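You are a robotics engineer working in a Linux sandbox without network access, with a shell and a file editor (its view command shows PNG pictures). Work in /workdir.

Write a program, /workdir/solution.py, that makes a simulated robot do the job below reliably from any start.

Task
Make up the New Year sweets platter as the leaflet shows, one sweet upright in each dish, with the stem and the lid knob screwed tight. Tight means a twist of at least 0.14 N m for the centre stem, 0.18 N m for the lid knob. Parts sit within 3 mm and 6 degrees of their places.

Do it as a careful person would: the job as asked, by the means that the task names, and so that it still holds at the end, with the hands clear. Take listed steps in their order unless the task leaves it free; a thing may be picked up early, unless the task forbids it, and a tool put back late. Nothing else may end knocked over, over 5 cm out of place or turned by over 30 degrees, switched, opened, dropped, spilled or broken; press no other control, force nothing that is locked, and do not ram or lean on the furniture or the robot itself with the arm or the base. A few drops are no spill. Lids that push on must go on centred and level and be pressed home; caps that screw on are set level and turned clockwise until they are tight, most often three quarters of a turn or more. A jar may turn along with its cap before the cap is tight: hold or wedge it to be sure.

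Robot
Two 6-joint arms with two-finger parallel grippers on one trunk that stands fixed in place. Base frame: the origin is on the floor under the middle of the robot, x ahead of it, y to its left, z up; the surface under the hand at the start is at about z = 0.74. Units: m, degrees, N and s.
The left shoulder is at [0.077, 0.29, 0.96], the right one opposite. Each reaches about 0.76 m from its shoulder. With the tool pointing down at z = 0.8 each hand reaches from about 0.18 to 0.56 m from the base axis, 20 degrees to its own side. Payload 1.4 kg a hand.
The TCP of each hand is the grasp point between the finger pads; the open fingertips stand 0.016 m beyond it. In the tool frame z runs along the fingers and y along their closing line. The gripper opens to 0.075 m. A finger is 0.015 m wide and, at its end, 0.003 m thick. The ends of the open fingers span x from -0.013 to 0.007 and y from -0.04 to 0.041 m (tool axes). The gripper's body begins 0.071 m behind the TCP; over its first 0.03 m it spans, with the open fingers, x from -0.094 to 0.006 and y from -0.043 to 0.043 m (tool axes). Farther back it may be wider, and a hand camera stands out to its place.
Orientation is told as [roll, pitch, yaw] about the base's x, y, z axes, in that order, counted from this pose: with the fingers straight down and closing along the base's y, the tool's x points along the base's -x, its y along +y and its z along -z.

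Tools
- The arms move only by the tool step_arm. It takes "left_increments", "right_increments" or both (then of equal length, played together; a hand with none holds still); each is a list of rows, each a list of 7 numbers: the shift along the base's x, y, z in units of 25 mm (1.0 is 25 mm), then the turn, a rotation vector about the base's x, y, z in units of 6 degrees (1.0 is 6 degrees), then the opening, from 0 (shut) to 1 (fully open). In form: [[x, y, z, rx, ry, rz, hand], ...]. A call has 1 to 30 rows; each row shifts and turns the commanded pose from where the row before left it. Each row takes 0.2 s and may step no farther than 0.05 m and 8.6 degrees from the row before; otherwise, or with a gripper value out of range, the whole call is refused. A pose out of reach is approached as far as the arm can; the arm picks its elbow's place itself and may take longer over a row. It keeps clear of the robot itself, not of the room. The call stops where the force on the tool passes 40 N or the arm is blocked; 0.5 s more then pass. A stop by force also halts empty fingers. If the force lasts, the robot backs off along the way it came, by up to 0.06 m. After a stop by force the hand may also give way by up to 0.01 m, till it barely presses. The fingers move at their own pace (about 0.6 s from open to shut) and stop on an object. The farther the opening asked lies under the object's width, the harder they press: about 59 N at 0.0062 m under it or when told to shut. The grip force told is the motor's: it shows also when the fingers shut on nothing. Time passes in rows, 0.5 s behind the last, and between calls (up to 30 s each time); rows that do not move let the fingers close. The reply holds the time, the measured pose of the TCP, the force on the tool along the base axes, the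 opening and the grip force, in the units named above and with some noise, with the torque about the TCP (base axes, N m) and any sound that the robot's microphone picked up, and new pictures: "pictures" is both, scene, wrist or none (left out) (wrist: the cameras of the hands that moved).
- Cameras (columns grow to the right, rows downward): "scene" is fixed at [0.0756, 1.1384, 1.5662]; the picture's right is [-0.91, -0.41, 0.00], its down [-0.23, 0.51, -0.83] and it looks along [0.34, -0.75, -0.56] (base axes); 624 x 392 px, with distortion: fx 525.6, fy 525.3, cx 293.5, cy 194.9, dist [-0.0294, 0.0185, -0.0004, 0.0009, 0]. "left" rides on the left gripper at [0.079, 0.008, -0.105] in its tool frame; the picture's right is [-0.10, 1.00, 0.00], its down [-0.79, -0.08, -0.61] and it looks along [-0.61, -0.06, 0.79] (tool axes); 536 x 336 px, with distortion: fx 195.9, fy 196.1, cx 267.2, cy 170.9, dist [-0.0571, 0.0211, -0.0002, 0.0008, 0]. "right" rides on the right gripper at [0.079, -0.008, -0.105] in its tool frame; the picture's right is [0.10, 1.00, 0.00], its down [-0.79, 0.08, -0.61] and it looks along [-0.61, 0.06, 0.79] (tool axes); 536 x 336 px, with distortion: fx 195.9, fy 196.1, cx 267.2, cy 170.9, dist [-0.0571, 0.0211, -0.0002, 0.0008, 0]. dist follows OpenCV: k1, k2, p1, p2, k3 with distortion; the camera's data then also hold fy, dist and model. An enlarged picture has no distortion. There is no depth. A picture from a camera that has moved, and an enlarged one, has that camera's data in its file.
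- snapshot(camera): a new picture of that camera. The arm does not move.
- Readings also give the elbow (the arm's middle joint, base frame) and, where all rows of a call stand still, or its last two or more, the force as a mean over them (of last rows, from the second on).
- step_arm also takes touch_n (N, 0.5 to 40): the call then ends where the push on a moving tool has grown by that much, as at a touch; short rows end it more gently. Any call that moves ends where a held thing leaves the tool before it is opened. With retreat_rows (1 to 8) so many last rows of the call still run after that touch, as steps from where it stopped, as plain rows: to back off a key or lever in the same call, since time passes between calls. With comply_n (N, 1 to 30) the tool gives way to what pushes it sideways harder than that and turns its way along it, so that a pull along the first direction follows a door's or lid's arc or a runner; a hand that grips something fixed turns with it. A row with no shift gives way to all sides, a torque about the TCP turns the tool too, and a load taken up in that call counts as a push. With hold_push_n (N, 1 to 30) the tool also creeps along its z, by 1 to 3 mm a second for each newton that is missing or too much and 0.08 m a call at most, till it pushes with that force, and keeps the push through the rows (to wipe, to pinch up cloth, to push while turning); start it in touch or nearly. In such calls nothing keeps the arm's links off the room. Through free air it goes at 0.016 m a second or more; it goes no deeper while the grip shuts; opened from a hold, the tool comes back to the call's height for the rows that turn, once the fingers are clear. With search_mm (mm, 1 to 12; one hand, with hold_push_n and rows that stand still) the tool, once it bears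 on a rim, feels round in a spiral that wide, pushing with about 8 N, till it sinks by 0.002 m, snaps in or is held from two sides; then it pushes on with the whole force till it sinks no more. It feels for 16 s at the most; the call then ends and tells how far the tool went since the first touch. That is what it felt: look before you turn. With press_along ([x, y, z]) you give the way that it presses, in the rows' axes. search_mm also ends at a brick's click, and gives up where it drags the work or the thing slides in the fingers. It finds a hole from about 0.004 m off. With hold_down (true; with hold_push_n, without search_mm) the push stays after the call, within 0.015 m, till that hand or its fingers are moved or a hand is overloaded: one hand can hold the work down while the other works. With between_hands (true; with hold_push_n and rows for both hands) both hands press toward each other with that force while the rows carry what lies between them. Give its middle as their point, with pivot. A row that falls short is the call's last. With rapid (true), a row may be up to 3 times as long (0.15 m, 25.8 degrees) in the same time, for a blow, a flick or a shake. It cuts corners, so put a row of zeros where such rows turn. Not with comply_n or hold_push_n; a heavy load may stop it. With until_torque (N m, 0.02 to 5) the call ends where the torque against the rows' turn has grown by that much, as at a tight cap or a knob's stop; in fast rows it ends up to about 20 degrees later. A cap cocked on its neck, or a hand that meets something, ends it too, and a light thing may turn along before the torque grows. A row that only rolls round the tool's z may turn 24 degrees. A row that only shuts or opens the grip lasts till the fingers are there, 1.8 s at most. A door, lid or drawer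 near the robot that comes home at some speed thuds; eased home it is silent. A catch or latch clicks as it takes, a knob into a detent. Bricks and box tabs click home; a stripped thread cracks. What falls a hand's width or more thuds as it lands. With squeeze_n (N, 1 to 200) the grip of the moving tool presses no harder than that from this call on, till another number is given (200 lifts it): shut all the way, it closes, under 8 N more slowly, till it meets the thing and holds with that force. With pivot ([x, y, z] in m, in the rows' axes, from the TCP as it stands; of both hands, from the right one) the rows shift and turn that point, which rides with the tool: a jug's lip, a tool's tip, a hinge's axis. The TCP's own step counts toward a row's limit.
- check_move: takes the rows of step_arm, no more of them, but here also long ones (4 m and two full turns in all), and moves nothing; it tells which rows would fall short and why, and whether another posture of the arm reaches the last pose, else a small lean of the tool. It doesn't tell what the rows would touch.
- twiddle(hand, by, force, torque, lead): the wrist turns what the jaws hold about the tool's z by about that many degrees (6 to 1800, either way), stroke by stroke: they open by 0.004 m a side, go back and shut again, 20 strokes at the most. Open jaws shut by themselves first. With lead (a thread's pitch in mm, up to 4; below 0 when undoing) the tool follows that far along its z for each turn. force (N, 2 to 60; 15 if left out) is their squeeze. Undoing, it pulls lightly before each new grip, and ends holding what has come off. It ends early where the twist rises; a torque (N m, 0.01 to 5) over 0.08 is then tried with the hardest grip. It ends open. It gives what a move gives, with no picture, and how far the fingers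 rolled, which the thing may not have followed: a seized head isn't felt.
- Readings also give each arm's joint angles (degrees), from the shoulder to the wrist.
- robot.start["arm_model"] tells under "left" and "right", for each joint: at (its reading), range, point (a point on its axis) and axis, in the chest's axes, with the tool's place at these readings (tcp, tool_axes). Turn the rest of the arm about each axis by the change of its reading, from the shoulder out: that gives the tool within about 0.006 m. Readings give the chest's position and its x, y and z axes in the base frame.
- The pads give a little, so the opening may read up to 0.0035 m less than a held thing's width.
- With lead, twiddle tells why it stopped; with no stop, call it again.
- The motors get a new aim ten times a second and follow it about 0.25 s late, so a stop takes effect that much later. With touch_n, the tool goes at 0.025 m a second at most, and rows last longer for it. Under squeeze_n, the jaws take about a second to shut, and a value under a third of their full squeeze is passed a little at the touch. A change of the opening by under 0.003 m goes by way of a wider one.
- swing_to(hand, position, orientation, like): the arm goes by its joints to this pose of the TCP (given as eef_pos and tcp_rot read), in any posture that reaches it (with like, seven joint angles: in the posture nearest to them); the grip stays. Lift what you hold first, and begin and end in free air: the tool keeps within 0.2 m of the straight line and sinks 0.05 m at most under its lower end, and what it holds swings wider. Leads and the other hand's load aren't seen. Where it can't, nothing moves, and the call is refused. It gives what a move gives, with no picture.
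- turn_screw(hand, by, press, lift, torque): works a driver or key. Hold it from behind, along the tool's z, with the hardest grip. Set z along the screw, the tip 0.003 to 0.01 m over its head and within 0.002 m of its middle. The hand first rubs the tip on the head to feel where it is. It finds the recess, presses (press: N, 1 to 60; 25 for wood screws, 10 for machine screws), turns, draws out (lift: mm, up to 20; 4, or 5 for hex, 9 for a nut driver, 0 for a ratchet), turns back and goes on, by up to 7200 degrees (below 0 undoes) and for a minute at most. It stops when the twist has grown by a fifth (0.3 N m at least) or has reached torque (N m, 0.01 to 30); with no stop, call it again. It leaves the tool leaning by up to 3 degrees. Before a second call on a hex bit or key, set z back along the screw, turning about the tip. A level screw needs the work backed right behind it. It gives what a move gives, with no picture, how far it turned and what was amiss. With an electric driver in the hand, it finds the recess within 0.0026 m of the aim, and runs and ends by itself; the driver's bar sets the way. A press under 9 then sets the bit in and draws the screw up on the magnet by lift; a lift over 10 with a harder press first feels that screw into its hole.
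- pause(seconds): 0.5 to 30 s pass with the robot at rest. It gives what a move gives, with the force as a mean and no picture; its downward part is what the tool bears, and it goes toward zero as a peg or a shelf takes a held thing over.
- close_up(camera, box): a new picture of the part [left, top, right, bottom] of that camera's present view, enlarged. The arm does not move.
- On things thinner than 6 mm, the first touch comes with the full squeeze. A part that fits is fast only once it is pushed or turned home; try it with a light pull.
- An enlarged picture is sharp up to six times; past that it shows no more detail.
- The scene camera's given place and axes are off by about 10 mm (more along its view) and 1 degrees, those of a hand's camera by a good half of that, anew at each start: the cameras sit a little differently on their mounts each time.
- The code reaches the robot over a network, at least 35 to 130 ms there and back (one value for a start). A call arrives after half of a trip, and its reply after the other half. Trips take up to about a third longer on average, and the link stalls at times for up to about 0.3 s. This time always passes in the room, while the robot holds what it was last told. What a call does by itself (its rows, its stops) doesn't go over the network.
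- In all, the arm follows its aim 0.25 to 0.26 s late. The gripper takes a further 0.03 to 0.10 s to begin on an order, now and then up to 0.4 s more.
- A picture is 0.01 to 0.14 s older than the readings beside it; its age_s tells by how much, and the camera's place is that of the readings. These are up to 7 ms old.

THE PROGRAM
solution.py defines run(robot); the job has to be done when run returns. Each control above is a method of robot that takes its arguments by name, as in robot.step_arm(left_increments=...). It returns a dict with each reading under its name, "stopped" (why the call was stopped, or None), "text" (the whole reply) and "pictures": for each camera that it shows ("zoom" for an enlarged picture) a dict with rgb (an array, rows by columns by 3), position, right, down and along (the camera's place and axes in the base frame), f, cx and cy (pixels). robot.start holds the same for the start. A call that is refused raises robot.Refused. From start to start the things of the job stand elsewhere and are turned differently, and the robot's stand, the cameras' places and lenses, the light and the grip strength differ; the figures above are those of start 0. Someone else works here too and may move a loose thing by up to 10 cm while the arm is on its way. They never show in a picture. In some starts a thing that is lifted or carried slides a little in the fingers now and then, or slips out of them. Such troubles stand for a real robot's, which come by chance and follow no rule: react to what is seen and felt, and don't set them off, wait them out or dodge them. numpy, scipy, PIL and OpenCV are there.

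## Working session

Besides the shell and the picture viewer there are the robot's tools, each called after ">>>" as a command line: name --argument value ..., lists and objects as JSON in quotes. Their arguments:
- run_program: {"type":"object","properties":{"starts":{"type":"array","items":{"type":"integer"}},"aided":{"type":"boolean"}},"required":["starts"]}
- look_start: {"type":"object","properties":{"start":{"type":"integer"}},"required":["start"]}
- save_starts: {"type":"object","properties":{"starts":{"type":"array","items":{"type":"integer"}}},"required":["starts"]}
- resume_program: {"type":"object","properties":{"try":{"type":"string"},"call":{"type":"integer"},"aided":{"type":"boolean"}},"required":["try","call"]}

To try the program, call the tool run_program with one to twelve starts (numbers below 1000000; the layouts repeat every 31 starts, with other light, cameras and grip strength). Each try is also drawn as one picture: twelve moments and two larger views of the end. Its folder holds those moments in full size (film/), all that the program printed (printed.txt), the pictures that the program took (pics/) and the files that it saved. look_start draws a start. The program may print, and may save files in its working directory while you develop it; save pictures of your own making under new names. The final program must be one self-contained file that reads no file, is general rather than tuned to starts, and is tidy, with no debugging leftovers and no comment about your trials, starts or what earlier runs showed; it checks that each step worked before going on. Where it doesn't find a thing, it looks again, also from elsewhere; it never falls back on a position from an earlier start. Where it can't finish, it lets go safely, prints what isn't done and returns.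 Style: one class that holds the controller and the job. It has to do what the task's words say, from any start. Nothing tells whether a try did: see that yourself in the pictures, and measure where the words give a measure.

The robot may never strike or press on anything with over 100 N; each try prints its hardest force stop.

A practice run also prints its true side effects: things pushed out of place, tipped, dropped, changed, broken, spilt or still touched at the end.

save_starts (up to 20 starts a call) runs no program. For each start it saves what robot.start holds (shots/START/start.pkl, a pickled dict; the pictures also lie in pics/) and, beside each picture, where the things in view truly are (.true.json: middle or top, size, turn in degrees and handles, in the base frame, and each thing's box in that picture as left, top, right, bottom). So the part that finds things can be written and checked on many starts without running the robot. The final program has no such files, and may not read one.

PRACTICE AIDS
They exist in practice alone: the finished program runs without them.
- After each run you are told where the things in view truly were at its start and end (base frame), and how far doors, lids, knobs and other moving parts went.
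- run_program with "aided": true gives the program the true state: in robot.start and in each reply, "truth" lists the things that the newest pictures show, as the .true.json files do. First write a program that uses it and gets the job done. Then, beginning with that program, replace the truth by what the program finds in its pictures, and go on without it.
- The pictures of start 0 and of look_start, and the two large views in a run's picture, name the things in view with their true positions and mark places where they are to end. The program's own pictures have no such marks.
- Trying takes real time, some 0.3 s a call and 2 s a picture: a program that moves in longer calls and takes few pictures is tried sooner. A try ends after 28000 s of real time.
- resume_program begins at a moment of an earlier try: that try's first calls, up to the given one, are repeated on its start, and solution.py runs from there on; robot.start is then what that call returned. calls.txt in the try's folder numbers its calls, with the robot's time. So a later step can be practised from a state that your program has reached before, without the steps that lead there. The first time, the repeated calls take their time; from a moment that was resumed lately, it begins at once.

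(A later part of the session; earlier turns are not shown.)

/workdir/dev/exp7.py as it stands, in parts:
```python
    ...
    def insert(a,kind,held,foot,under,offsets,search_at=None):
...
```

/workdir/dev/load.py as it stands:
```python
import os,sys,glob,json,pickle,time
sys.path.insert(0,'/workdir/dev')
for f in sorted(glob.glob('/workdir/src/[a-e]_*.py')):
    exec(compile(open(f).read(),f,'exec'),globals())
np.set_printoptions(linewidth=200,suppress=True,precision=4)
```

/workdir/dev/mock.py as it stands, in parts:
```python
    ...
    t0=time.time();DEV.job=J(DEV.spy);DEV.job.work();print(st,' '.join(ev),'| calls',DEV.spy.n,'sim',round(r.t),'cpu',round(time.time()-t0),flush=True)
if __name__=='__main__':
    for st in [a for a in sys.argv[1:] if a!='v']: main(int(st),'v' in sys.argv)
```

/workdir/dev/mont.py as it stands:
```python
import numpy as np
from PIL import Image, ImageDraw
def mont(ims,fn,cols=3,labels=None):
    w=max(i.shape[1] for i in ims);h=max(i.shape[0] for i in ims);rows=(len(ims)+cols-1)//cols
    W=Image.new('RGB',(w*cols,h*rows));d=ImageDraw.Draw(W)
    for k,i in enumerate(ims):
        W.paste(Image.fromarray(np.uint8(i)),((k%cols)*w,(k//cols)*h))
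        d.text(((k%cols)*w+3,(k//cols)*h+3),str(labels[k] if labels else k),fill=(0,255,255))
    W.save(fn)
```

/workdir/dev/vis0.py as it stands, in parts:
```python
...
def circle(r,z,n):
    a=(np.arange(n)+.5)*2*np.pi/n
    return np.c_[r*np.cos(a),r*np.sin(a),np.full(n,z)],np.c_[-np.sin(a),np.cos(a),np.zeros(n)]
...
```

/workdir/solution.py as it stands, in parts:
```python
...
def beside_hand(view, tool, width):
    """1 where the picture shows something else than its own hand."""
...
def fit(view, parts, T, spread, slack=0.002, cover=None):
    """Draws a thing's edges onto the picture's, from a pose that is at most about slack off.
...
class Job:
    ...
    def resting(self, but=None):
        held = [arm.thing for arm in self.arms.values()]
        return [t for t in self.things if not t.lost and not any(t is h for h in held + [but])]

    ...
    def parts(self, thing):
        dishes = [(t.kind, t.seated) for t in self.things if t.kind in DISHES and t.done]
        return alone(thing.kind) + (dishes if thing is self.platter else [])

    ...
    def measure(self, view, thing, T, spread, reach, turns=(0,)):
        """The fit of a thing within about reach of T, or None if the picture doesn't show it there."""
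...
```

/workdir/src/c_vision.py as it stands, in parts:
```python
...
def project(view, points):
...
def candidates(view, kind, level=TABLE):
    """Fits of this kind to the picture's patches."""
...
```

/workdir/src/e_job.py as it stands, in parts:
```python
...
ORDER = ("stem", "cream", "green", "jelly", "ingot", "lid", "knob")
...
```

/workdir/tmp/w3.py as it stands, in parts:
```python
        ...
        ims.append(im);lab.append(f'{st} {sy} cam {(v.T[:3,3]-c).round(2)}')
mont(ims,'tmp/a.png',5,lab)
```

```bash
cd /workdir; cut -c1-220 runs/015_start0/out.txt; sed -n '/drag/,$p' runs/015_start12/out.txt | cut -c1-220
```

```text
   3    6.0  check_fingers -> left [-6.6  4.2  2.3] [-0.37  0.17 -0.02]
  14   24.3  check_fingers -> left [-6.6  4.   2.4] [-0.44  0.15 -0.03]
  22   40.0  check_fingers -> right [-4.4  4.5  9.3] [ 0.3  -0.08  0.03]
  33   58.1  check_fingers -> right [-4.5  4.6  9.2] [ 0.36 -0.03  0.01]
  38   67.0  make_out -> 
      platter#0 [552.3 10.8 0.0 y-2] err mm [  0.3 -11.2] z 0.0 yaw -2.0 tilt est 0.0 true 0
      stem#1 [627.6 -172.8 0.0 y0] err mm [ -2.4 -13.8] z 0.0 yaw 0.0 tilt est 0.0 true 0
      cream#2 [401.6 218.9 0.0 y78] err mm [ 4.6 -5.1] z 0.0 yaw -2.1 tilt est 0.0 true 0
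      cream#3 [527.4 227.0 0.0 y174] err mm [ 5.4 -8. ] z 0.0 yaw -1.3 tilt est 0.0 true 0
      cream#4 [647.9 205.6 0.0 y-170] err mm [  4.9 -11.4] z 0.0 yaw -1.9 tilt est 0.0 true 0
      green#5 [396.8 337.5 0.0 y99] err mm [ 8.8 -4.5] z 0.0 yaw -1.3 tilt est 0.0 true 0
      green#6 [527.5 487.1 0.0 y-2] err mm [13.5 -7.9] z 0.0 yaw -1.7 tilt est 0.0 true 0
      green#7 [726.2 377.5 0.0 y-65] err mm [ 3.2 -6.5] z 0.0 yaw 117.0 tilt est 0.0 true 0
      jelly#8 [363.1 -71.1 0.0 y0] err mm [-2.9 -7.1] z 0.0 yaw 0.0 tilt est 0.0 true 0
      jelly#9 [395.5 85.3 0.0 y0] err mm [ 1.5 -4.7] z 0.0 yaw 0.0 tilt est 0.0 true 0
      jelly#10 [373.0 -208.9 0.0 y-0] err mm [-7.  -7.9] z 0.0 yaw 0.0 tilt est 0.0 true 0
      ingot#11 [434.0 -145.4 0.0 y1] err mm [-4.  -8.4] z 0.0 yaw -1.4 tilt est 0.0 true 0
      ingot#12 [389.8 -300.7 0.0 y-23] err mm [-9.2 -8.7] z 0.0 yaw -2.9 tilt est 0.0 true 0
      ingot#13 [353.9 -413.1 0.0 y-82] err mm [-12.1  -8.1] z 0.0 yaw -0.8 tilt est 0.0 true 0
      lid#14 [626.6 -382.3 0.0 y-0] err mm [ -7.4 -15.3] z 0.0 yaw 0.0 tilt est 0.0 true 0
      knob#15 [651.5 -148.8 0.0 y0] err mm [257.5 319.2] z 0.0 yaw 0.0 tilt est 0.0 true 0
      left [ 2.3  0.6 -1.5  3.1  3.5 -2.2] [-6.   4.4  2.8] [-0.33 -0.36  0.22] [11.6 -1.6 -8.6] [-0.14 -1.43]
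      right [-1.3 -0.5  0.3 -0.4  0.9 -0.8] [-4.2  4.7 10.2] [ 0.48 -0.55 -0.27] [-11.6   1.5  -4. ] [ 0.04 -0.97]
  38   67.0  carry right jelly#8 [363.1 -71.1 0.0 y30] to [360.0 -125.0 0.0 y30] spot strain 0.10 tilt 10 at [-4.  0.]
  40  101.0    look_after -> jelly [365.1 -71.0 0.0 y30] err mm [-0.9 -7. ] z 0.0 yaw 0.0 tilt est 0.0 true 0
  41  103.0    trim [ 0.7 -1.3 19.5] -> [ 0.7 -1.3 19.5] 0 calls
  42  104.8    trim [ 0.1 -1.3 -0.7] -> [ 0.1 -1.3 -0.7] 0 calls
  44  108.1   pick -> F [1.7, 1.0, -0.4] M [0.02, 0.03, 0.06] w 0.0428
  46  110.5   check_hold jelly
  46  110.5   check_hold -> change [ 0.6  0.9  1.4  0.2 -0.2 -0. ] err mm [-2.5 -6.4] z 0.0 yaw 0.0 tilt est 0.2 true 0
  51  116.4   trim [-3.   0.   6.5] -> [2.9 1.9 6.5] 4 calls
  52  118.2   sink -> 3.2 mm over aim, at [ 359.6 -125.   740.2] F [-2.6, -0.7, 4.8] M [0.01, 0.0, -0.01] w 0.0428
  55  122.7  carry left jelly#9 [395.5 85.3 0.0 y-30] to [480.0 325.0 0.0 y0] spot strain 0.10 tilt 10 at [-4.  0.]
  58  133.7    look_after -> jelly [398.0 85.2 0.0 y-30] err mm [ 4.  -4.8] z 0.0 yaw 0.0 tilt est 0.0 true 0
  60  136.7    trim [-1.3  1.4 19.1] -> [-0.1  0.2 19. ] 1 calls
  61  138.4    trim [-1.5  1.2 -0. ] -> [-1.5  1.2 -0. ] 0 calls
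  63  142.3   pick -> F [-0.1, -0.1, -0.1] M [0.04, 0.0, 0.02] w 0.0431
  65  146.3   check_hold jelly
  65  146.3   check_hold -> change [ 1.2 -0.3  1.4  0.1 -1.   0. ] err mm [10.9 -6.6] z 2.1 yaw 0.0 tilt est 0.8 true 0
  67  149.4   trim [ 0.5 -1.6  6.1] -> [3.3 0.2 6.2] 1 calls
  68  151.1   sink -> 4.0 mm over aim, at [480.8 325.2 741. ] F [-4.9, 0.7, 4.2] M [-0.03, -0.01, 0.01] w 0.0432
  71  155.6  drag [555.3 12.2 0.0 y-2] to [430.0 30.0 0.0 y-2]
  74  165.7    look_after -> platter [552.0 10.2 0.0 y-2] err mm [  0.  -11.8] z 0.0 yaw -2.1 tilt est 0.0 true 0
  76  169.7    trim [ 0.9 -3.  18.2] -> [-1.4  0.3 18.2] 1 calls
  77  172.0    trim [ 0.2 -1.   1.3] -> [ 0.2 -1.   1.3] 0 calls
  79  175.2   pick -> F [-0.2, -0.4, 0.0] M [-0.17, 0.02, 0.17] w 0.0089
  84  185.1   recognise -> platter True [439.1 23.3 0.0 y-5] err mm [-0.9 -6.7] z 0.0 yaw -1.7 tilt est 0.0 true 0
  84  185.1  drag -> [439.1 23.3 0.0 y-5]err mm [-0.9 -6.7] z 0.0 yaw -1.7 tilt est 0.0 true 0
  84  185.1  carry right stem#1 [627.6 -172.8 0.0 y15] to [439.1 23.3 11.5 y40] seat strain 0.41 tilt 38 at [-7.  0.]
  86  191.2    look_after -> stem [626.9 -170.3 0.0 y15] err mm [ -3.1 -11.3] z 0.0 yaw 0.0 tilt est 0.0 true 0
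  88  194.1    trim [-1.1 -1.7 19.3] -> [ 0.   0.2 20. ] 1 calls
  89  195.9    trim [-0.5  0.   0.2] -> [-0.5  0.   0.2] 0 calls
  91  199.0   pick -> F [-1.7, -1.4, 0.2] M [-0.04, -0.08, 0.0] w 0.0227
  93  202.8   look_after -> platter [440.6 21.9 0.0 y-5] err mm [ 0.6 -8.1] z 0.0 yaw -1.7 tilt est 0.0 true 0
  94  202.8   check_hold stem
  94  202.8   check_hold -> change [ 2.6  2.  -0.1 -1.  -0.6 -0. ] err mm [ 4.  -5.2] z -1.9 yaw 0.0 tilt est 1.9 true 1
  97  206.6   trim [-2.2  1.4  8.1] -> [ 3.3  2.8 10.6] 2 calls
  98  208.4   sink -> 5.6 mm over aim, at [440.5  21.7 762.6] F [-1.5, -1.2, 2.6] M [-0.11, 0.03, -0.03] w 0.0227
  99  211.7      !! stop: stopped in row 5 (right hand): it sank and bears again, or is held from two sides; the commanded pose is now the measured one
 100  213.5   sink -> 1.7 mm over aim, at [444.5  24.9 754.2] F [-1.8, -1.2, 4.9] M [-0.14, 0.03, -0.02] w 0.0226
 104  218.0   look_after -> stem [440.8 23.1 15.1 y40] err mm [ 0.9 -7. ] z -0.9 yaw 0.0 tilt est 0.3 true 0
 104  218.0  PRINT Trying again: the centre stem doesn't sit in its place.
 104  218.0  recover 
 107  222.5  carry right stem#1 [440.8 23.1 15.1 y40] to [438.9 21.4 11.5 y40] seat strain 0.09 tilt 20 at [-6.  0.]
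 109  225.1    look_after -> stem [440.8 23.2 15.5 y40] err mm [ 1.1 -6.6] z -0.5 yaw 0.0 tilt est 0.6 true 0
 111  228.0    trim [ 0.5 -3.  19.2] -> [-0.4 -0.6 19.3] 1 calls
 113  230.9    trim [ 0.9 -2.  -1.7] -> [-0.6 -0.2 -1.6] 1 calls
 115  234.0   pick -> F [-1.0, -1.2, 0.1] M [-0.06, -0.1, 0.02] w 0.0228
 117  235.9   look_after -> platter [435.7 15.7 0.0 y-5] err mm [ 3.7 -7.3] z 0.0 yaw -2.5 tilt est 0.0 true 0
 118  235.9   check_hold stem
 118  235.9   check_hold -> change [-0.2 -0.1  0.4 -0.5  0.6  0. ] err mm [ 1.7 -7.2] z -0.9 yaw 0.0 tilt est 0.9 true 1
 122  240.9   trim [-2.2 -1.8  1.3] -> [0.8 0.6 2. ] 3 calls
 123  242.7   sink -> 5.7 mm over aim, at [435.5  15.5 762.7] F [-2.2, -2.4, 2.8] M [-0.03, 0.06, 0.04] w 0.0228
 135  271.4   trim [-7.4 -6.9 -2.4] -> [-6.7 -7.8 -3.3] 10 calls
 136  273.2   sink -> 3.6 mm over aim, at [429.    7.8 760.6] F [-0.4, -0.2, 10.4] M [0.05, -0.01, 0.07] w 0.0227
 138  291.7   sink -> 7.0 mm over aim, at [426.9   6.3 759.5] F [0.0, 0.4, 10.7] M [0.13, -0.04, 0.07] w 0.0227
 142  296.2  PRINT Trying again: the centre stem is not where it was.
 142  296.2  recover 
 147  303.9  recognise -> stem True [753.7 -115.4 0.0 y0] err mm [355.7 -90.4] z 5.0 yaw 0.0 tilt est 0.0 true 104
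 147  303.9  PRINT Giving up: no grasp takes the centre stem to its place.
 147  303.9  recover 
 152  315.1  PRINT Not done: centre stem, cream dish, cream dish, cream dish, green dish, green dish, green dish, jelly cup, jelly cup, jelly cup, chocolate ingot, chocolate ingot, chocolate ingot, lid, lid knob.
 152  315.1  end; cpu 60
  71  168.2  drag [481.4 17.0 0.0 y2] to [410.0 30.0 0.0 y2]
  74  181.0    look_after -> platter [481.7 18.0 0.0 y2] err mm [-3.3 -6. ] z 0.0 yaw -0.4 tilt est 0.0 true 0
  76  184.1    trim [ 0.  -1.9 19.1] -> [-1.1 -0.9 19. ] 1 calls
  77  186.0    trim [ 0.8 -0.5  0.5] -> [ 0.8 -0.5  0.5] 0 calls
  79  188.8   pick -> F [-0.6, -1.2, -0.2] M [-0.13, -0.03, 0.21] w 0.0086
  84  197.4   recognise -> platter True [418.0 28.4 0.0 y-1] err mm [-6.  -2.6] z 0.0 yaw 0.1 tilt est 0.0 true 0
  84  197.4  drag -> [418.0 28.4 0.0 y-1]err mm [-6.  -2.6] z 0.0 yaw 0.1 tilt est 0.0 true 0
  84  197.4  carry right stem#1 [442.7 -219.6 0.0 y30] to [418.0 28.4 11.5 y44] seat strain 0.12 tilt 10 at [-4.  0.]
  86  203.5    look_after -> stem [444.8 -217.0 0.0 y30] err mm [-5.2 -4. ] z 0.0 yaw 0.0 tilt est 0.0 true 0
  87  205.7    trim [-1.2  0.  21.1] -> [-1.2  0.  21.1] 0 calls
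  88  207.8    trim [-0.3  0.1  0.4] -> [-0.3  0.1  0.4] 0 calls
  90  210.7   pick -> F [0.0, -0.3, -1.1] M [-0.04, 0.04, -0.01] w 0.0241
  92  214.6   look_after -> platter [421.1 24.7 0.0 y-1] err mm [-2.9 -6.3] z 0.0 yaw -0.2 tilt est 0.0 true 0
  93  214.6   check_hold stem
  93  214.6   check_hold -> change [1.  1.1 0.2 0.3 0.  0. ] err mm [-1.8 -5.5] z 1.0 yaw 0.0 tilt est 0.4 true 0
  95  217.8   trim [-1.4  1.9  6.9] -> [2.3 1.8 6.9] 1 calls
  96  219.7   sink -> 6.1 mm over aim, at [421.8  24.9 763.1] F [-3.7, -3.1, 3.2] M [-0.05, -0.01, 0.0] w 0.0241
 108  249.7   trim [ 3.2 -1.4 -1.4] -> [ 3.  -2.  -2.2] 10 calls
 109  251.6   sink -> 4.3 mm over aim, at [424.6  22.3 761.3] F [-4.8, -2.6, 8.4] M [0.0, 0.07, -0.06] w 0.0241
 121  281.0   trim [ 4.7 -3.4 -2.3] -> [ 2.  -5.5 -3.3] 10 calls
 122  282.9   sink -> 3.1 mm over aim, at [424.2  18.5 760.1] F [-1.2, -0.3, 8.3] M [0.05, 0.1, 0.0] w 0.0241
 123  284.7   sink -> 6.9 mm over aim, at [424.5  17.8 759.4] F [-2.2, -1.0, 9.1] M [0.06, 0.11, -0.08] w 0.0241
 127  290.1  PRINT Trying again: the centre stem is not where it was.
 127  290.1  recover 
 132  297.6  recognise -> stem True [166.5 446.4 0.0 y0] err mm [-269.5  466.4] z 3.0 yaw 0.0 tilt est 0.0 true 100
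 132  297.6  carry left stem#1 [166.5 446.4 0.0 y60] to [419.4 24.4 11.5 y-31] seat strain 0.11 tilt 10 at [-4.  0.]
 135  306.8  PRINT Trying again: the centre stem is not where it was.
 135  306.8  recover 
 140  316.4  recognise -> stem False [166.5 446.4 0.0 y60] err mm [-269.5  466.4] z 3.0 yaw 0.0 tilt est 0.0 true 100
 142  320.9  recognise -> stem False [166.5 446.4 0.0 y60] err mm [-269.5  466.4] z 3.0 yaw 0.0 tilt est 0.0 true 100
 144  325.6  recognise -> stem False [166.5 446.4 0.0 y60] err mm [-269.5  466.4] z 3.0 yaw 0.0 tilt est 0.0 true 100
 146  330.0  recognise -> stem False [166.5 446.4 0.0 y60] err mm [-269.5  466.4] z 3.0 yaw 0.0 tilt est 0.0 true 100
 148  331.6  recognise -> stem True [420.0 -6.6 8.0 y0] err mm [-16.   13.4] z 11.0 yaw 0.0 tilt est 0.0 true 100
 148  331.6  carry right stem#1 [420.0 -6.6 8.0 y45] to [419.4 24.4 11.5 y44] seat strain 0.10 tilt 10 at [-4.  0.]
 151  339.2  PRINT Trying again: the centre stem is not where it was.
 151  339.2  recover 
 156  346.5  recognise -> stem True [784.0 165.6 0.0 y0] err mm [348.  185.6] z 3.0 yaw 0.0 tilt est 0.0 true 100
 156  346.5  PRINT Giving up: no grasp takes the centre stem to its place.
 156  346.5  recover 
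 161  357.2  PRINT Not done: centre stem, cream dish, cream dish, cream dish, green dish, green dish, green dish, jelly cup, jelly cup, jelly cup, chocolate ingot, chocolate ingot, chocolate ingot, lid, lid knob.
 161  357.2  end; cpu 58
```

View /workdir/runs/015_start0/film.png

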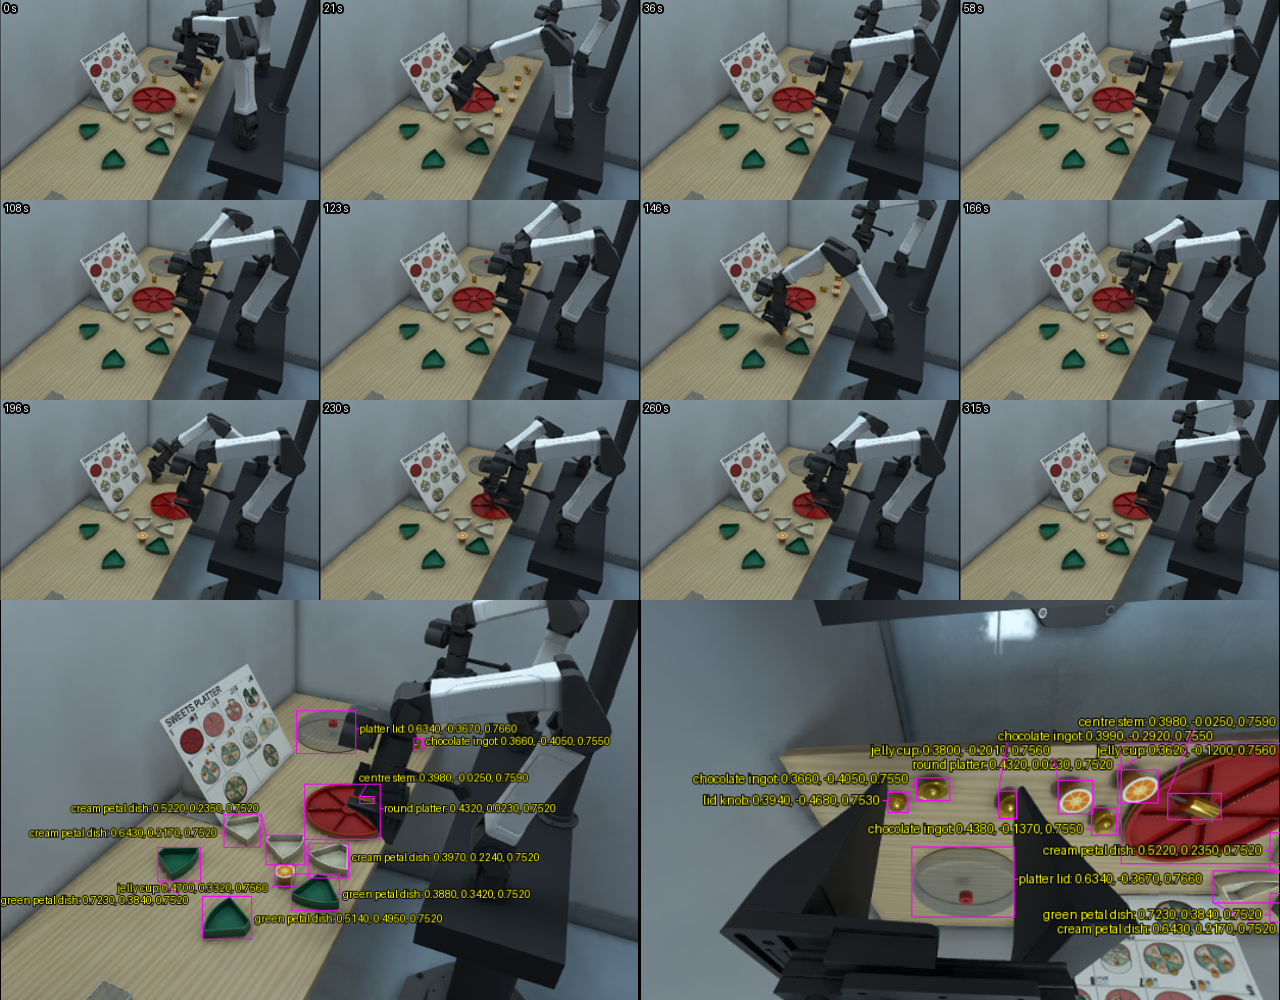

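```bash
cd /workdir; python3 - <<'E'
import pickle
for st,rg in((12,range(95,99)),(12,range(109,112)),(0,range(98,101)),(0,range(123,126))):
    L=pickle.load(open(f'runs/015_start{st}/log.pkl','rb'))['log']
    for n in rg:
        name,k,r=L[n-1];print(st,n,name,{a:b for a,b in k.items() if 'incre' not in a},r['time'],r['right_eef_pos'],r['right_tcp_rot'],r['right_ft_force'],r['right_grip_width'])
        if 'search_mm' in k: print(r['text'][:700],[a for a in r])
E
```

```text
12 95 step_arm {} 217.8 [0.4192, 0.0392, 0.8089] [0.6, -13.9, 43.8] [-1.5, -0.8, 0.0] 0.0241
12 96 step_arm {} 219.7 [0.4174, 0.038, 0.801] [0.7, -12.9, 43.8] [-3.7, -3.1, 3.2] 0.0241
12 97 step_arm {'hold_push_n': 5, 'search_mm': 6, 'press_along': [0, 0, -1]} 237.2 [0.4198, 0.037, 0.8007] [1.8, -12.6, 43.4] [2.6, 4.8, 8.8] 0.0241
time: 237.2
left_eef_pos: [0.2559, 0.338, 0.959]
left_tcp_rot: [1.5, -9.5, 9.0]
left_ft_force: [0.6, 0.4, 0.6]
left_mean force: [0.65, -0.22, -0.1]
left_ft_torque: [0.0, -0.02, 0.01]
left_grip_width: 0.0528
left_grip_force: 0.0
left_joint angles: [-9.6, -15.1, 0.0, 121.6, 64.1, 91.4, -0.6]
left_elbow: [0.0119, 0.2893, 1.214]
right_eef_pos: [0.4198, 0.037, 0.8007]
right_tcp_rot: [1.8, -12.6, 43.4]
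right_ft_force: [2.6, 4.8, 8.8]
right_mean force: [-1.52, -1.32, 6.6]
right_ft_torque: [-0.08, 0.08, -0.04]
right_grip_width: 0.0241
right_grip_force: 21.7
right_joint angles: [42.5, 56.2, 0.0, 61.9, 49.4, 88.0, -0.8]
right_elbow: [0.236, -0.1401, 1.1038]
right joints allow a turn about the tool's z ['stopped', 'text', 'time', 'left_eef_pos', 'left_tcp_rot', 'left_ft_force', 'left_mean force', 'left_ft_torque', 'left_grip_width', 'left_grip_force', 'left_joint angles', 'left_elbow', 'right_eef_pos', 'right_tcp_rot', 'right_ft_force', 'right_mean force', 'right_ft_torque', 'right_grip_width', 'right_grip_force', 'right_joint angles', 'right_elbow', "right joints allow a turn about the tool's z of", 'the right tool went since the first touch', 'chest position', 'chest axes', 'truth', 'pictures']
12 98 step_arm {} 239.1 [0.4206, 0.0358, 0.8014] [1.8, -12.6, 43.6] [1.1, 2.4, 3.3] 0.0241
12 109 step_arm {} 251.6 [0.4235, 0.0313, 0.7988] [8.2, -12.9, 42.3] [-4.8, -2.6, 8.4] 0.0241
12 110 step_arm {'hold_push_n': 5, 'search_mm': 6, 'press_along': [0, 0, -1]} 268.5 [0.4252, 0.0312, 0.7995] [8.3, -12.1, 42.0] [3.3, 4.4, 8.7] 0.0241
time: 268.5
left_eef_pos: [0.2555, 0.3379, 0.9592]
left_tcp_rot: [1.5, -9.5, 9.0]
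left_ft_force: [-0.1, 0.3, -0.7]
left_mean force: [0.56, -0.11, -0.09]
left_ft_torque: [-0.01, -0.04, 0.0]
left_grip_width: 0.0528
left_grip_force: 0.2
left_joint angles: [-9.7, -15.2, 0.0, 121.6, 64.1, 91.4, -0.6]
left_elbow: [0.0121, 0.2889, 1.214]
right_eef_pos: [0.4252, 0.0312, 0.7995]
right_tcp_rot: [8.3, -12.1, 42.0]
right_ft_force: [3.3, 4.4, 8.7]
right_mean force: [-0.94, -1.03, 7.05]
right_ft_torque: [0.0, 0.09, -0.06]
right_grip_width: 0.0241
right_grip_force: 22.1
right_joint angles: [39.4, 57.3, 0.0, 60.3, 50.6, 81.1, -2.5]
right_elbow: [0.2466, -0.144, 1.1041]
right joints allow a turn about the to ['stopped', 'text', 'time', 'left_eef_pos', 'left_tcp_rot', 'left_ft_force', 'left_mean force', 'left_ft_torque', 'left_grip_width', 'left_grip_force', 'left_joint angles', 'left_elbow', 'right_eef_pos', 'right_tcp_rot', 'right_ft_force', 'right_mean force', 'right_ft_torque', 'right_grip_width', 'right_grip_force', 'right_joint angles', 'right_elbow', "right joints allow a turn about the tool's z of", 'the right tool went since the first touch', 'chest position', 'chest axes', 'truth', 'pictures']
12 111 step_arm {} 270.3 [0.4254, 0.0308, 0.8003] [8.2, -12.2, 42.5] [0.7, 1.7, 4.2] 0.0241
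0 98 step_arm {} 208.4 [0.4341, 0.0243, 0.7945] [3.0, -37.6, 39.2] [-1.5, -1.2, 2.6] 0.0227
0 99 step_arm {'hold_push_n': 5, 'search_mm': 6, 'press_along': [0, 0, -1]} 211.7 [0.4367, 0.0289, 0.787] [2.8, -38.6, 39.6] [-1.4, -1.4, 2.8] 0.0226
time: 211.7
left_eef_pos: [0.2516, 0.3337, 0.9634]
left_tcp_rot: [-3.5, -12.2, 14.3]
left_ft_force: [-0.1, -0.6, -0.4]
left_mean force: [-0.39, -0.16, -0.06]
left_ft_torque: [0.0, 0.03, -0.01]
left_grip_width: 0.0533
left_grip_force: 0.0
left_joint angles: [-13.0, -19.0, 0.0, 123.3, 63.5, 86.7, 1.2]
left_elbow: [-0.0038, 0.2852, 1.2104]
right_eef_pos: [0.4367, 0.0289, 0.787]
right_tcp_rot: [2.8, -38.6, 39.6]
right_ft_force: [-1.4, -1.4, 2.8]
right_mean force: [-2.0, -1.07, 4.13]
right_ft_torque: [-0.04, -0.04, 0.02]
right_grip_width: 0.0226
right_grip_force: 22.3
right_joint angles: [40.2, 40.0, 0.0, 103.1, -1.8, 87.5, 0.5]
right_elbow: [0.2042, -0.1795, 1.1606]
right joints allow a turn abo ['stopped', 'text', 'time', 'left_eef_pos', 'left_tcp_rot', 'left_ft_force', 'left_mean force', 'left_ft_torque', 'left_grip_width', 'left_grip_force', 'left_joint angles', 'left_elbow', 'right_eef_pos', 'right_tcp_rot', 'right_ft_force', 'right_mean force', 'right_ft_torque', 'right_grip_width', 'right_grip_force', 'right_joint angles', 'right_elbow', "right joints allow a turn about the tool's z of", 'the right tool went since the first touch', 'chest position', 'chest axes', 'stopped in row 5 (right hand)', 'truth', 'pictures']
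0 100 step_arm {} 213.5 [0.437, 0.0286, 0.786] [2.8, -38.5, 39.6] [-1.8, -1.2, 4.9] 0.0226
0 123 step_arm {} 242.7 [0.4307, 0.023, 0.7945] [1.8, -20.0, 39.9] [-2.2, -2.4, 2.8] 0.0228
0 124 step_arm {'hold_push_n': 5, 'search_mm': 6, 'press_along': [0, 0, -1]} 260.0 [0.4314, 0.0206, 0.7943] [2.8, -23.5, 40.1] [3.4, 3.3, 6.2] 0.0227
time: 260.0
left_eef_pos: [0.2516, 0.3337, 0.9634]
left_tcp_rot: [-3.5, -12.2, 14.3]
left_ft_force: [-0.6, 0.3, 0.1]
left_mean force: [-0.01, -0.04, -0.03]
left_ft_torque: [0.0, -0.01, -0.02]
left_grip_width: 0.0533
left_grip_force: 0.1
left_joint angles: [-13.0, -19.0, 0.0, 123.3, 63.5, 86.8, 1.2]
left_elbow: [-0.0038, 0.2852, 1.2104]
right_eef_pos: [0.4314, 0.0206, 0.7943]
right_tcp_rot: [2.8, -23.5, 40.1]
right_ft_force: [3.4, 3.3, 6.2]
right_mean force: [-1.17, -1.09, 6.53]
right_ft_torque: [0.01, 0.04, 0.0]
right_grip_width: 0.0227
right_grip_force: 21.5
right_joint angles: [39.8, 45.8, 0.0, 84.4, 26.3, 87.1, -0.2]
right_elbow: [0.2231, -0.168, 1.1429]
right joints allow a turn about th ['stopped', 'text', 'time', 'left_eef_pos', 'left_tcp_rot', 'left_ft_force', 'left_mean force', 'left_ft_torque', 'left_grip_width', 'left_grip_force', 'left_joint angles', 'left_elbow', 'right_eef_pos', 'right_tcp_rot', 'right_ft_force', 'right_mean force', 'right_ft_torque', 'right_grip_width', 'right_grip_force', 'right_joint angles', 'right_elbow', "right joints allow a turn about the tool's z of", 'the right tool went since the first touch', 'chest position', 'chest axes', 'truth', 'pictures']
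0 125 step_arm {} 261.8 [0.425, 0.0137, 0.7944] [2.2, -21.6, 40.0] [3.0, 2.5, 3.4] 0.0227
```

```bash
cd /workdir; cat > dev/replay.py <<'E'
"""replay(run) re-runs a try's own solution.py on its log; returns records of every measure() call (cached in the run folder)."""
import sys,os,pickle,glob,io,contextlib,copy
import numpy as np,cv2
from types import SimpleNamespace
def picture(run,n,cam): return cv2.imread(f'/workdir/runs/{run}/pics/{n:03d}_{cam}.png')[...,::-1].copy()
class Done(BaseException): pass
def replay(run,again=False):
    cache=f'/workdir/runs/{run}/replay.pkl'
    if os.path.exists(cache) and not again: return pickle.load(open(cache,'rb'))
    D=pickle.load(open(f'/workdir/runs/{run}/log.pkl','rb'))
    class R:
        class Refused(Exception): pass
        start=D['start'];n=0
        def __getattr__(s,name):
            def call(**k):
                if s.n>=len(D['log']): raise Done()
                nm,_,r=D['log'][s.n];s.n+=1;assert nm==name,(s.n,nm,name)
                return dict(r,pictures={c:dict(p,rgb=picture(run,s.n,c)) for c,p in (r.get('pictures') or {}).items()})
            return call
    G={'__name__':'sol'};exec(compile(open(f'/workdir/runs/{run}/solution.py').read(),'sol','exec'),G);r=R();J=G['Job'];rec=[];views={}
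    look=J.look
    def look_(j,arm,*a,**k):
        v=look(j,arm,*a,**k);v.n=r.n;v.cam='zoom' if a or k else arm.side;v.width=arm.width;views[v.n]=v;v.holding=arm.thing and arm.thing.kind;v.held=arm.held;return v
    J.look=look_;meas=J.measure
    def meas_(j,view,thing,T,spread,reach,*a,**k):
        f=meas(j,view,thing,T,spread,reach,*a,**k)
        rec.append(SimpleNamespace(n=view.n,at=r.n,kind=thing.kind,number=thing.number,guess=T,spread=spread,T=f and f.T,match=f and f.match,shown=f and f.shown,C=view.T,tool=view.tool,parts=j.parts(thing),held=thing is view.arm.thing,caller=sys._getframe(1).f_code.co_name,
            others=[(t.kind,t.T) for t in j.resting(thing)],platter=j.platter.T));return f
    J.measure=meas_;cwd=os.getcwd();os.makedirs('/tmp/replay%d'%os.getpid(),exist_ok=True);os.chdir('/tmp/replay%d'%os.getpid())
    try:
        with contextlib.redirect_stdout(io.StringIO()): G['run'](r)
    except Done: pass
    except Exception as e: print('replay ended by',repr(e))
    os.chdir(cwd)
    out=SimpleNamespace(run=run,rec=rec,views={n:SimpleNamespace(n=n,run=run,cam=v.cam,side=v.arm.side,T=v.T,tool=v.tool,bent=v.bent,width=v.width,focal=v.focal,centre=v.centre,dist=v.dist,holding=v.holding,held=v.held,truth=D['log'][n-1][2].get('truth')) for n,v in views.items()})
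    pickle.dump(out,open(cache,'wb'));return out
if __name__=='__main__':
    for run in sys.argv[1:]: print(run,len(replay(run,True).rec))
E
cat > dev/vis.py <<'E'
import sys;sys.path.insert(0,'/workdir/dev')
from load import *
from replay import replay,picture
from mont import mont
KIND={'round platter':('platter',90),'cream petal dish':('cream',90),'green petal dish':('green',90),'jelly cup':('jelly',0),'chocolate ingot':('ingot',0),'platter lid':('lid',0),'centre stem':('stem',0),'lid knob':('knob',0)}
def load_view(R,n,rec=None):
    v=SimpleNamespace(**vars(R.views[n]));v.rgb=picture(R.run,n,v.cam);v.image=cv2.GaussianBlur(np.float32(v.rgb),(0,0),0.6)
    if rec is not None: v.T,v.tool=rec.C,rec.tool
    v.free=beside_hand(v,v.tool,v.width);return v
def dots(im,px,col,k=1,o=(0,0)):
    for p in px:
        if abs(p).max()<5000: cv2.circle(im,(int(round((p[0]-o[0]+.5)*k-.5)),int(round((p[1]-o[1]+.5)*k-.5))),1,col,-1)
def show(view,fits,k=1,crop=False,size=420):
    rgb=view.rgb;o=(0,0)
    if crop:
        px=np.vstack([f.pixels for f in fits]);c=(px.min(0)+px.max(0))/2;h=max(np.ptp(px,axis=0).max()*.7,15);o=np.maximum(c-h,0).astype(int);rgb=rgb[o[1]:int(c[1]+h),o[0]:int(c[0]+h)];k=size/(2*h)
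    im=cv2.resize(rgb,None,fx=k,fy=k,interpolation=cv2.INTER_CUBIC)
    for f in fits: dots(im,f.pixels[f.agree],(0,255,255),k,o);dots(im,f.pixels[~f.agree],(255,0,255),k,o)
    return im
E
(python3 dev/replay.py 015_start0 & python3 dev/replay.py 015_start12; wait)
cat > tmp/w5.py <<'E'
import sys;sys.path.insert(0,'/workdir/dev')
from vis import *
ims=[];lab=[]
for run in('015_start0','015_start12'):
    R=replay(run)
    for r in R.rec:
        if r.caller=='check_hold':
            v=load_view(R,r.n,r);f=fit(v,r.parts,r.T,r.spread,0.001);ims.append(show(v,[f]));lab.append(f'{run} {r.n} {r.kind} m{f.match:.2f} s{f.shown:.2f}');print(v.rgb.shape,v.focal)
mont(ims,'tmp/a.png',4,lab)
E
python3 tmp/w5.py
```

```text
replay ended by TypeError("'NoneType' object is not subscriptable")
015_start0 0
replay ended by TypeError("'NoneType' object is not subscriptable")
015_start12 0[ WARN:0@0.144] global loadsave.cpp:275 findDecoder imread_('/workdir/runs/015_start0/pics/003_zoom.png'): can't open/read file: check file path/integrity
[ WARN:0@0.161] global loadsave.cpp:275 findDecoder imread_('/workdir/runs/015_start12/pics/003_zoom.png'): can't open/read file: check file path/integrity
Traceback (most recent call last):
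  File "/workdir/tmp/w5.py", line 9, in <module>
    mont(ims,'tmp/a.png',4,lab)
    ~~~~^^^^^^^^^^^^^^^^^^^^^^^
  File "/workdir/dev/mont.py", line 4, in mont
    w=max(i.shape[1] for i in ims);h=max(i.shape[0] for i in ims);rows=(len(ims)+cols-1)//cols
ValueError: max() iterable argument is empty
```

View /workdir/tmp/a.png

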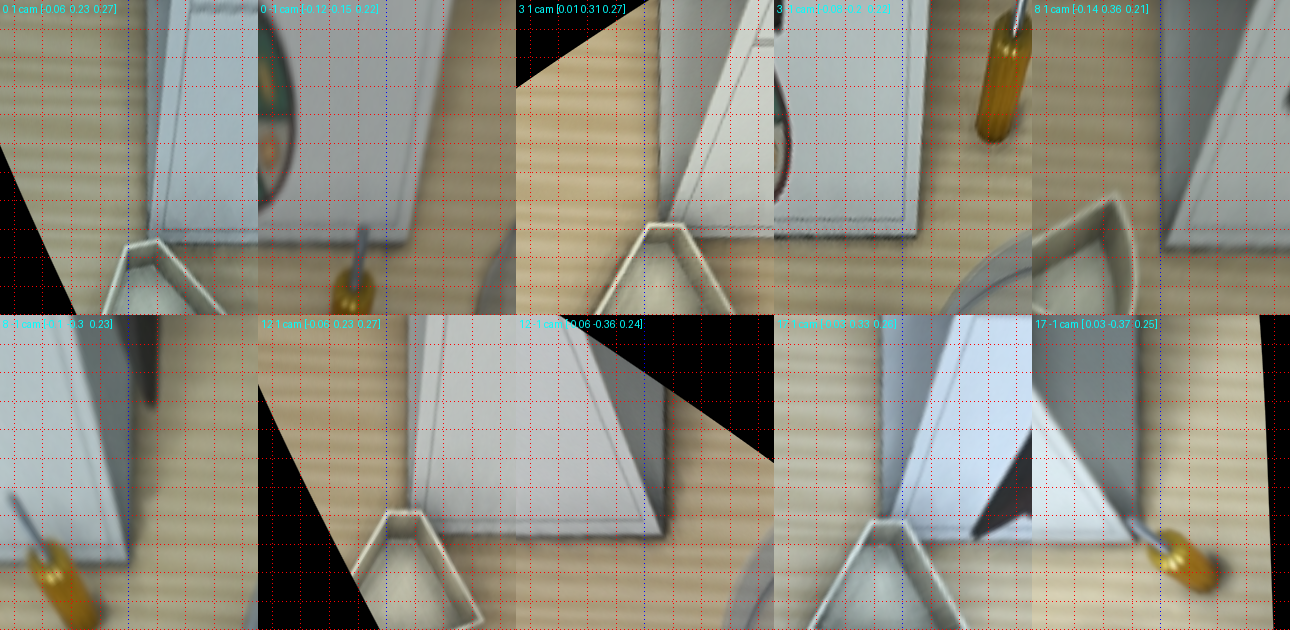

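```bash
cd /workdir; ls runs/015_start0/pics | grep png | head -30 | tr '\n' ' '; head -8 runs/015_start0/calls.txt; python3 - <<'E'
import pickle
L=pickle.load(open(f'runs/015_start0/log.pkl','rb'))['log']
print([(n+1,l[0],list(l[2]['pictures'])) for n,l in enumerate(L) if l[2].get('pictures')][:24])
E
```

```text
000_left.png 000_right.png 000_scene.png 004_zoom.png 005_left.png 007_left.png 010_left.png 012_left.png 015_left.png 017_zoom.png 018_left.png 021_left.png 023_left.png 027_zoom.png 028_right.png 031_right.png 033_right.png 036_right.png 038_right.png 041_zoom.png 042_right.png 045_right.png 047_right.png 050_right.png 057_zoom.png 072_left.png 081_zoom.png 092_right.png 104_right.png 106_right.png 1 4.0 s step_arm
2 6.0 s step_arm
3 6.0 s close_up
4 6.3 s snapshot
5 10.1 s step_arm
6 10.1 s snapshot
7 14.3 s step_arm
8 14.4 s snapshot
[(3, 'close_up', ['zoom']), (4, 'snapshot', ['left']), (6, 'snapshot', ['left']), (8, 'snapshot', ['left']), (10, 'snapshot', ['left']), (12, 'snapshot', ['left']), (14, 'close_up', ['zoom']), (15, 'snapshot', ['left']), (17, 'snapshot', ['left']), (19, 'snapshot', ['left']), (22, 'close_up', ['zoom']), (23, 'snapshot', ['right']), (25, 'snapshot', ['right']), (27, 'snapshot', ['right']), (29, 'snapshot', ['right']), (31, 'snapshot', ['right']), (33, 'close_up', ['zoom']), (34, 'snapshot', ['right']), (36, 'snapshot', ['right']), (38, 'snapshot', ['right']), (40, 'snapshot', ['right']), (46, 'close_up', ['zoom']), (58, 'snapshot', ['left']), (65, 'close_up', ['zoom'])]
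```

```bash
cd /workdir; python3 - <<'E'
s=open('dev/replay.py').read()
s=s.replace('''def picture(run,n,cam): return cv2.imread(f'/workdir/runs/{run}/pics/{n:03d}_{cam}.png')[...,::-1].copy()''','''import functools
@functools.lru_cache(None)
def files(run):
    L=pickle.load(open(f'/workdir/runs/{run}/log.pkl','rb'))['log'];ns=[(n+1,c) for n,l in enumerate(L) for c in l[2].get('pictures') or {}]
    fs=sorted((f for f in glob.glob(f'/workdir/runs/{run}/pics/*.png') if '/000_' not in f),key=lambda f:int(os.path.basename(f).split('_')[0]))
    assert len(ns)==len(fs),(len(ns),len(fs));return dict(zip(ns,fs))
def picture(run,n,cam): return cv2.imread(files(run)[n,cam])[...,::-1].copy()''')
open('dev/replay.py','w').write(s)
E
(python3 dev/replay.py 015_start0 & python3 dev/replay.py 015_start12; wait); python3 tmp/w5.py
```

```text
015_start12 415
015_start0 390
(332, 536, 3) [569.3 569.3]
(332, 536, 3) [590.2 590.2]
(332, 536, 3) [417.5 417.5]
(332, 536, 3) [420. 420.]
(332, 536, 3) [602.4 602.4]
(332, 536, 3) [549.2 549.2]
(332, 536, 3) [477.6 477.6]
```

View /workdir/tmp/a.png

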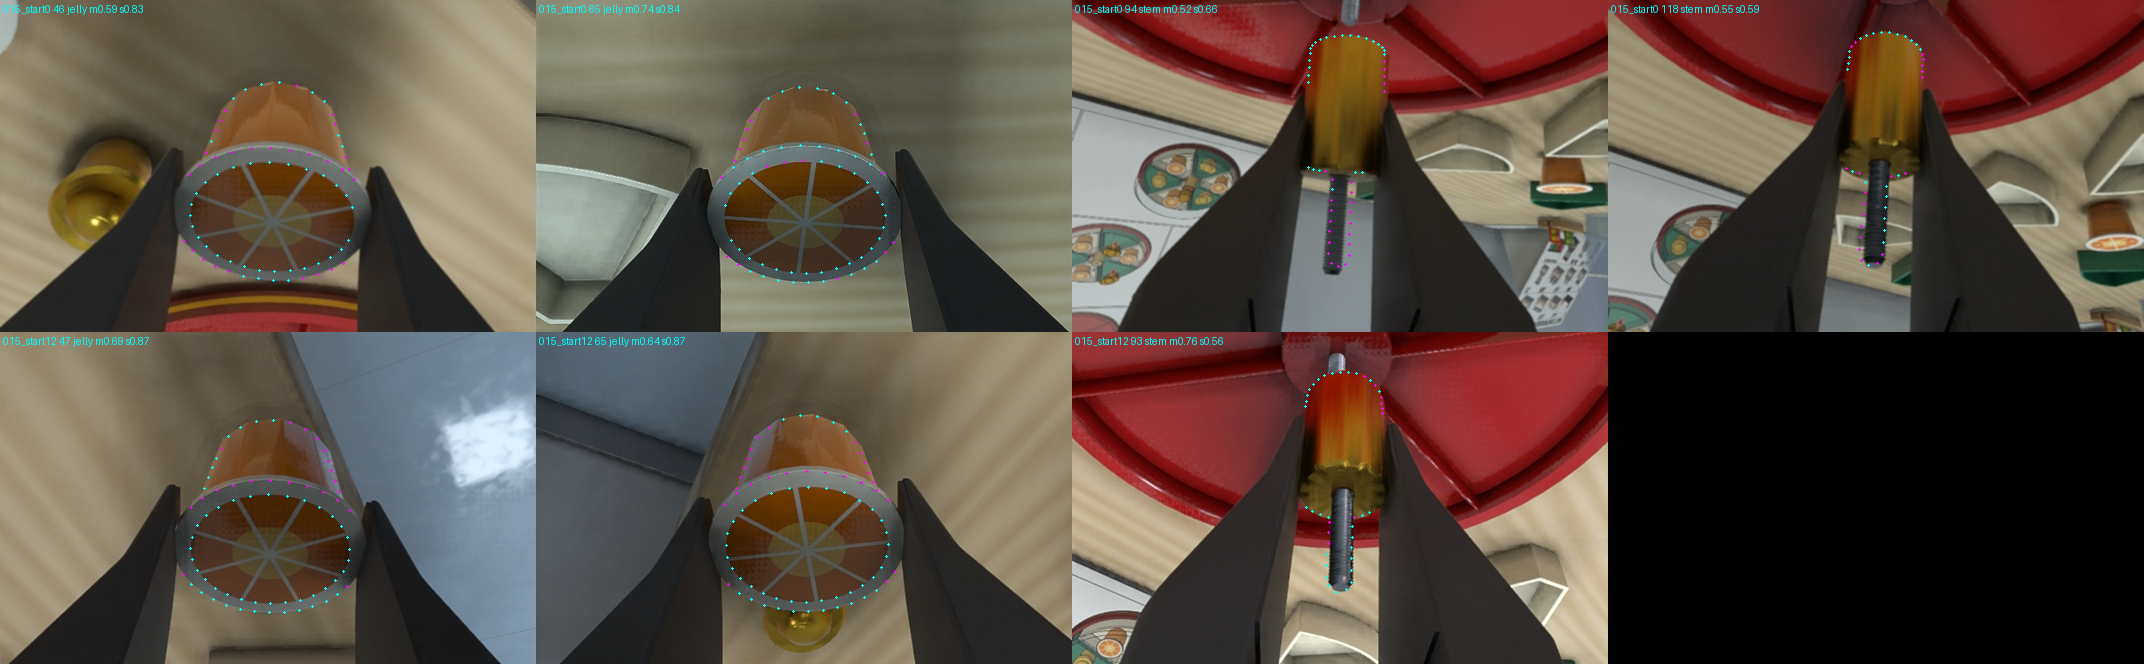

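```bash
cd /workdir; sed -n 5,24p runs/015_start12/out.txt | cut -c1-150; cat > tmp/w6.py <<'E'
import sys;sys.path.insert(0,'/workdir/dev')
from vis import *
run=sys.argv[1];R=replay(run);ims=[];lab=[]
for n in [n for n in R.views if n<=38 and R.views[n].cam!='zoom']:
    v=load_view(R,n);im=v.rgb.copy();s=''
    for kind in ORDER:
        for f in candidates(v,kind):
            if f.shown>.5 and f.match>.4:
                p=project(v,f.T[:3,3]).astype(int)+[0,8*ORDER.index(kind)-30];cv2.putText(im,f'{kind[0]}{f.match*100:.0f}',tuple(p),0,.33,(255,255,255) if f.match>.6 else (0,0,255),1)
    ims.append(im);lab.append(n)
mont(ims,'tmp/a.png',4,lab)
E
python3 tmp/w6.py 015_start0
```

```text
  38   73.8  make_out -> 
      platter#0 [480.0 18.1 0.0 y2] err mm [-5.  -5.9] z 0.0 yaw -0.3 tilt est 0.0 true 0
      stem#1 [442.7 -219.6 0.0 y-0] err mm [-7.3 -6.6] z 0.0 yaw 0.0 tilt est 0.0 true 0
      cream#2 [454.3 225.6 0.0 y21] err mm [-2.7 -5.4] z 0.0 yaw -0.4 tilt est 0.0 true 0
      cream#3 [602.7 217.8 0.0 y179] err mm [-2.3 -7.2] z 0.0 yaw -0.8 tilt est 0.0 true 0
      cream#4 [301.3 267.3 0.0 y9] err mm [-2.7 -3.7] z 0.0 yaw -1.0 tilt est 0.0 true 0
      green#5 [508.5 390.3 0.0 y-14] err mm [-0.5 -4.7] z 0.0 yaw -0.9 tilt est 0.0 true 0
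      green#6 [358.2 435.9 0.0 y-89] err mm [ 0.2 -4.1] z 0.0 yaw -1.1 tilt est 0.0 true 0
      green#7 [692.5 416.3 0.0 y-64] err mm [-7.5  0.3] z 0.0 yaw 119.8 tilt est 0.0 true 0
      jelly#8 [302.8 109.5 0.0 y-0] err mm [-4.2 -4.5] z 0.0 yaw 0.0 tilt est 0.0 true 0
      jelly#9 [314.2 12.1 0.0 y-0] err mm [-5.8 -4.9] z 0.0 yaw 0.0 tilt est 0.0 true 0
      jelly#10 [286.6 -256.4 0.0 y-0] err mm [-7.4 -5.4] z 0.0 yaw 0.0 tilt est 0.0 true 0
      ingot#11 [508.8 -181.4 0.0 y-123] err mm [-6.2 -6.4] z 0.0 yaw -1.3 tilt est 0.0 true 0
      ingot#12 [306.6 -141.6 0.0 y-73] err mm [-6.4 -4.6] z 0.0 yaw 0.4 tilt est 0.0 true 0
      ingot#13 [267.9 -332.3 0.0 y-64] err mm [-8.1 -5.3] z 0.0 yaw -1.7 tilt est 0.0 true 0
      lid#14 [536.7 -377.0 0.0 y-0] err mm [-7.3 -8. ] z 0.0 yaw 0.0 tilt est 0.0 true 0
      knob#15 [443.3 -226.1 0.0 y-0] err mm [ 91.3 164.9] z 0.0 yaw 0.0 tilt est 0.0 true 0
      left [ 0.3  0.6 -0.9  0.4 -1.   1.2] [-13.9  -0.9   9. ] [-0.34 -0.65 -0.04] [-6.1  0.9 -4. ] [ 0.03 -1.24]
      right [-0.7 -0.7 -0.3  4.4  0.5 -0.3] [-2.   0.5  0.9] [ 0.06 -0.1   0.21] [  6.1  -0.9 -11.9] [-0.04 -1.13]
  38   73.8  carry right jelly#8 [302.8 109.5 0.0 y60] to [270.0 130.0 0.0 y60] spot strain 0.10 tilt 10 at [-4.  0.]
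```

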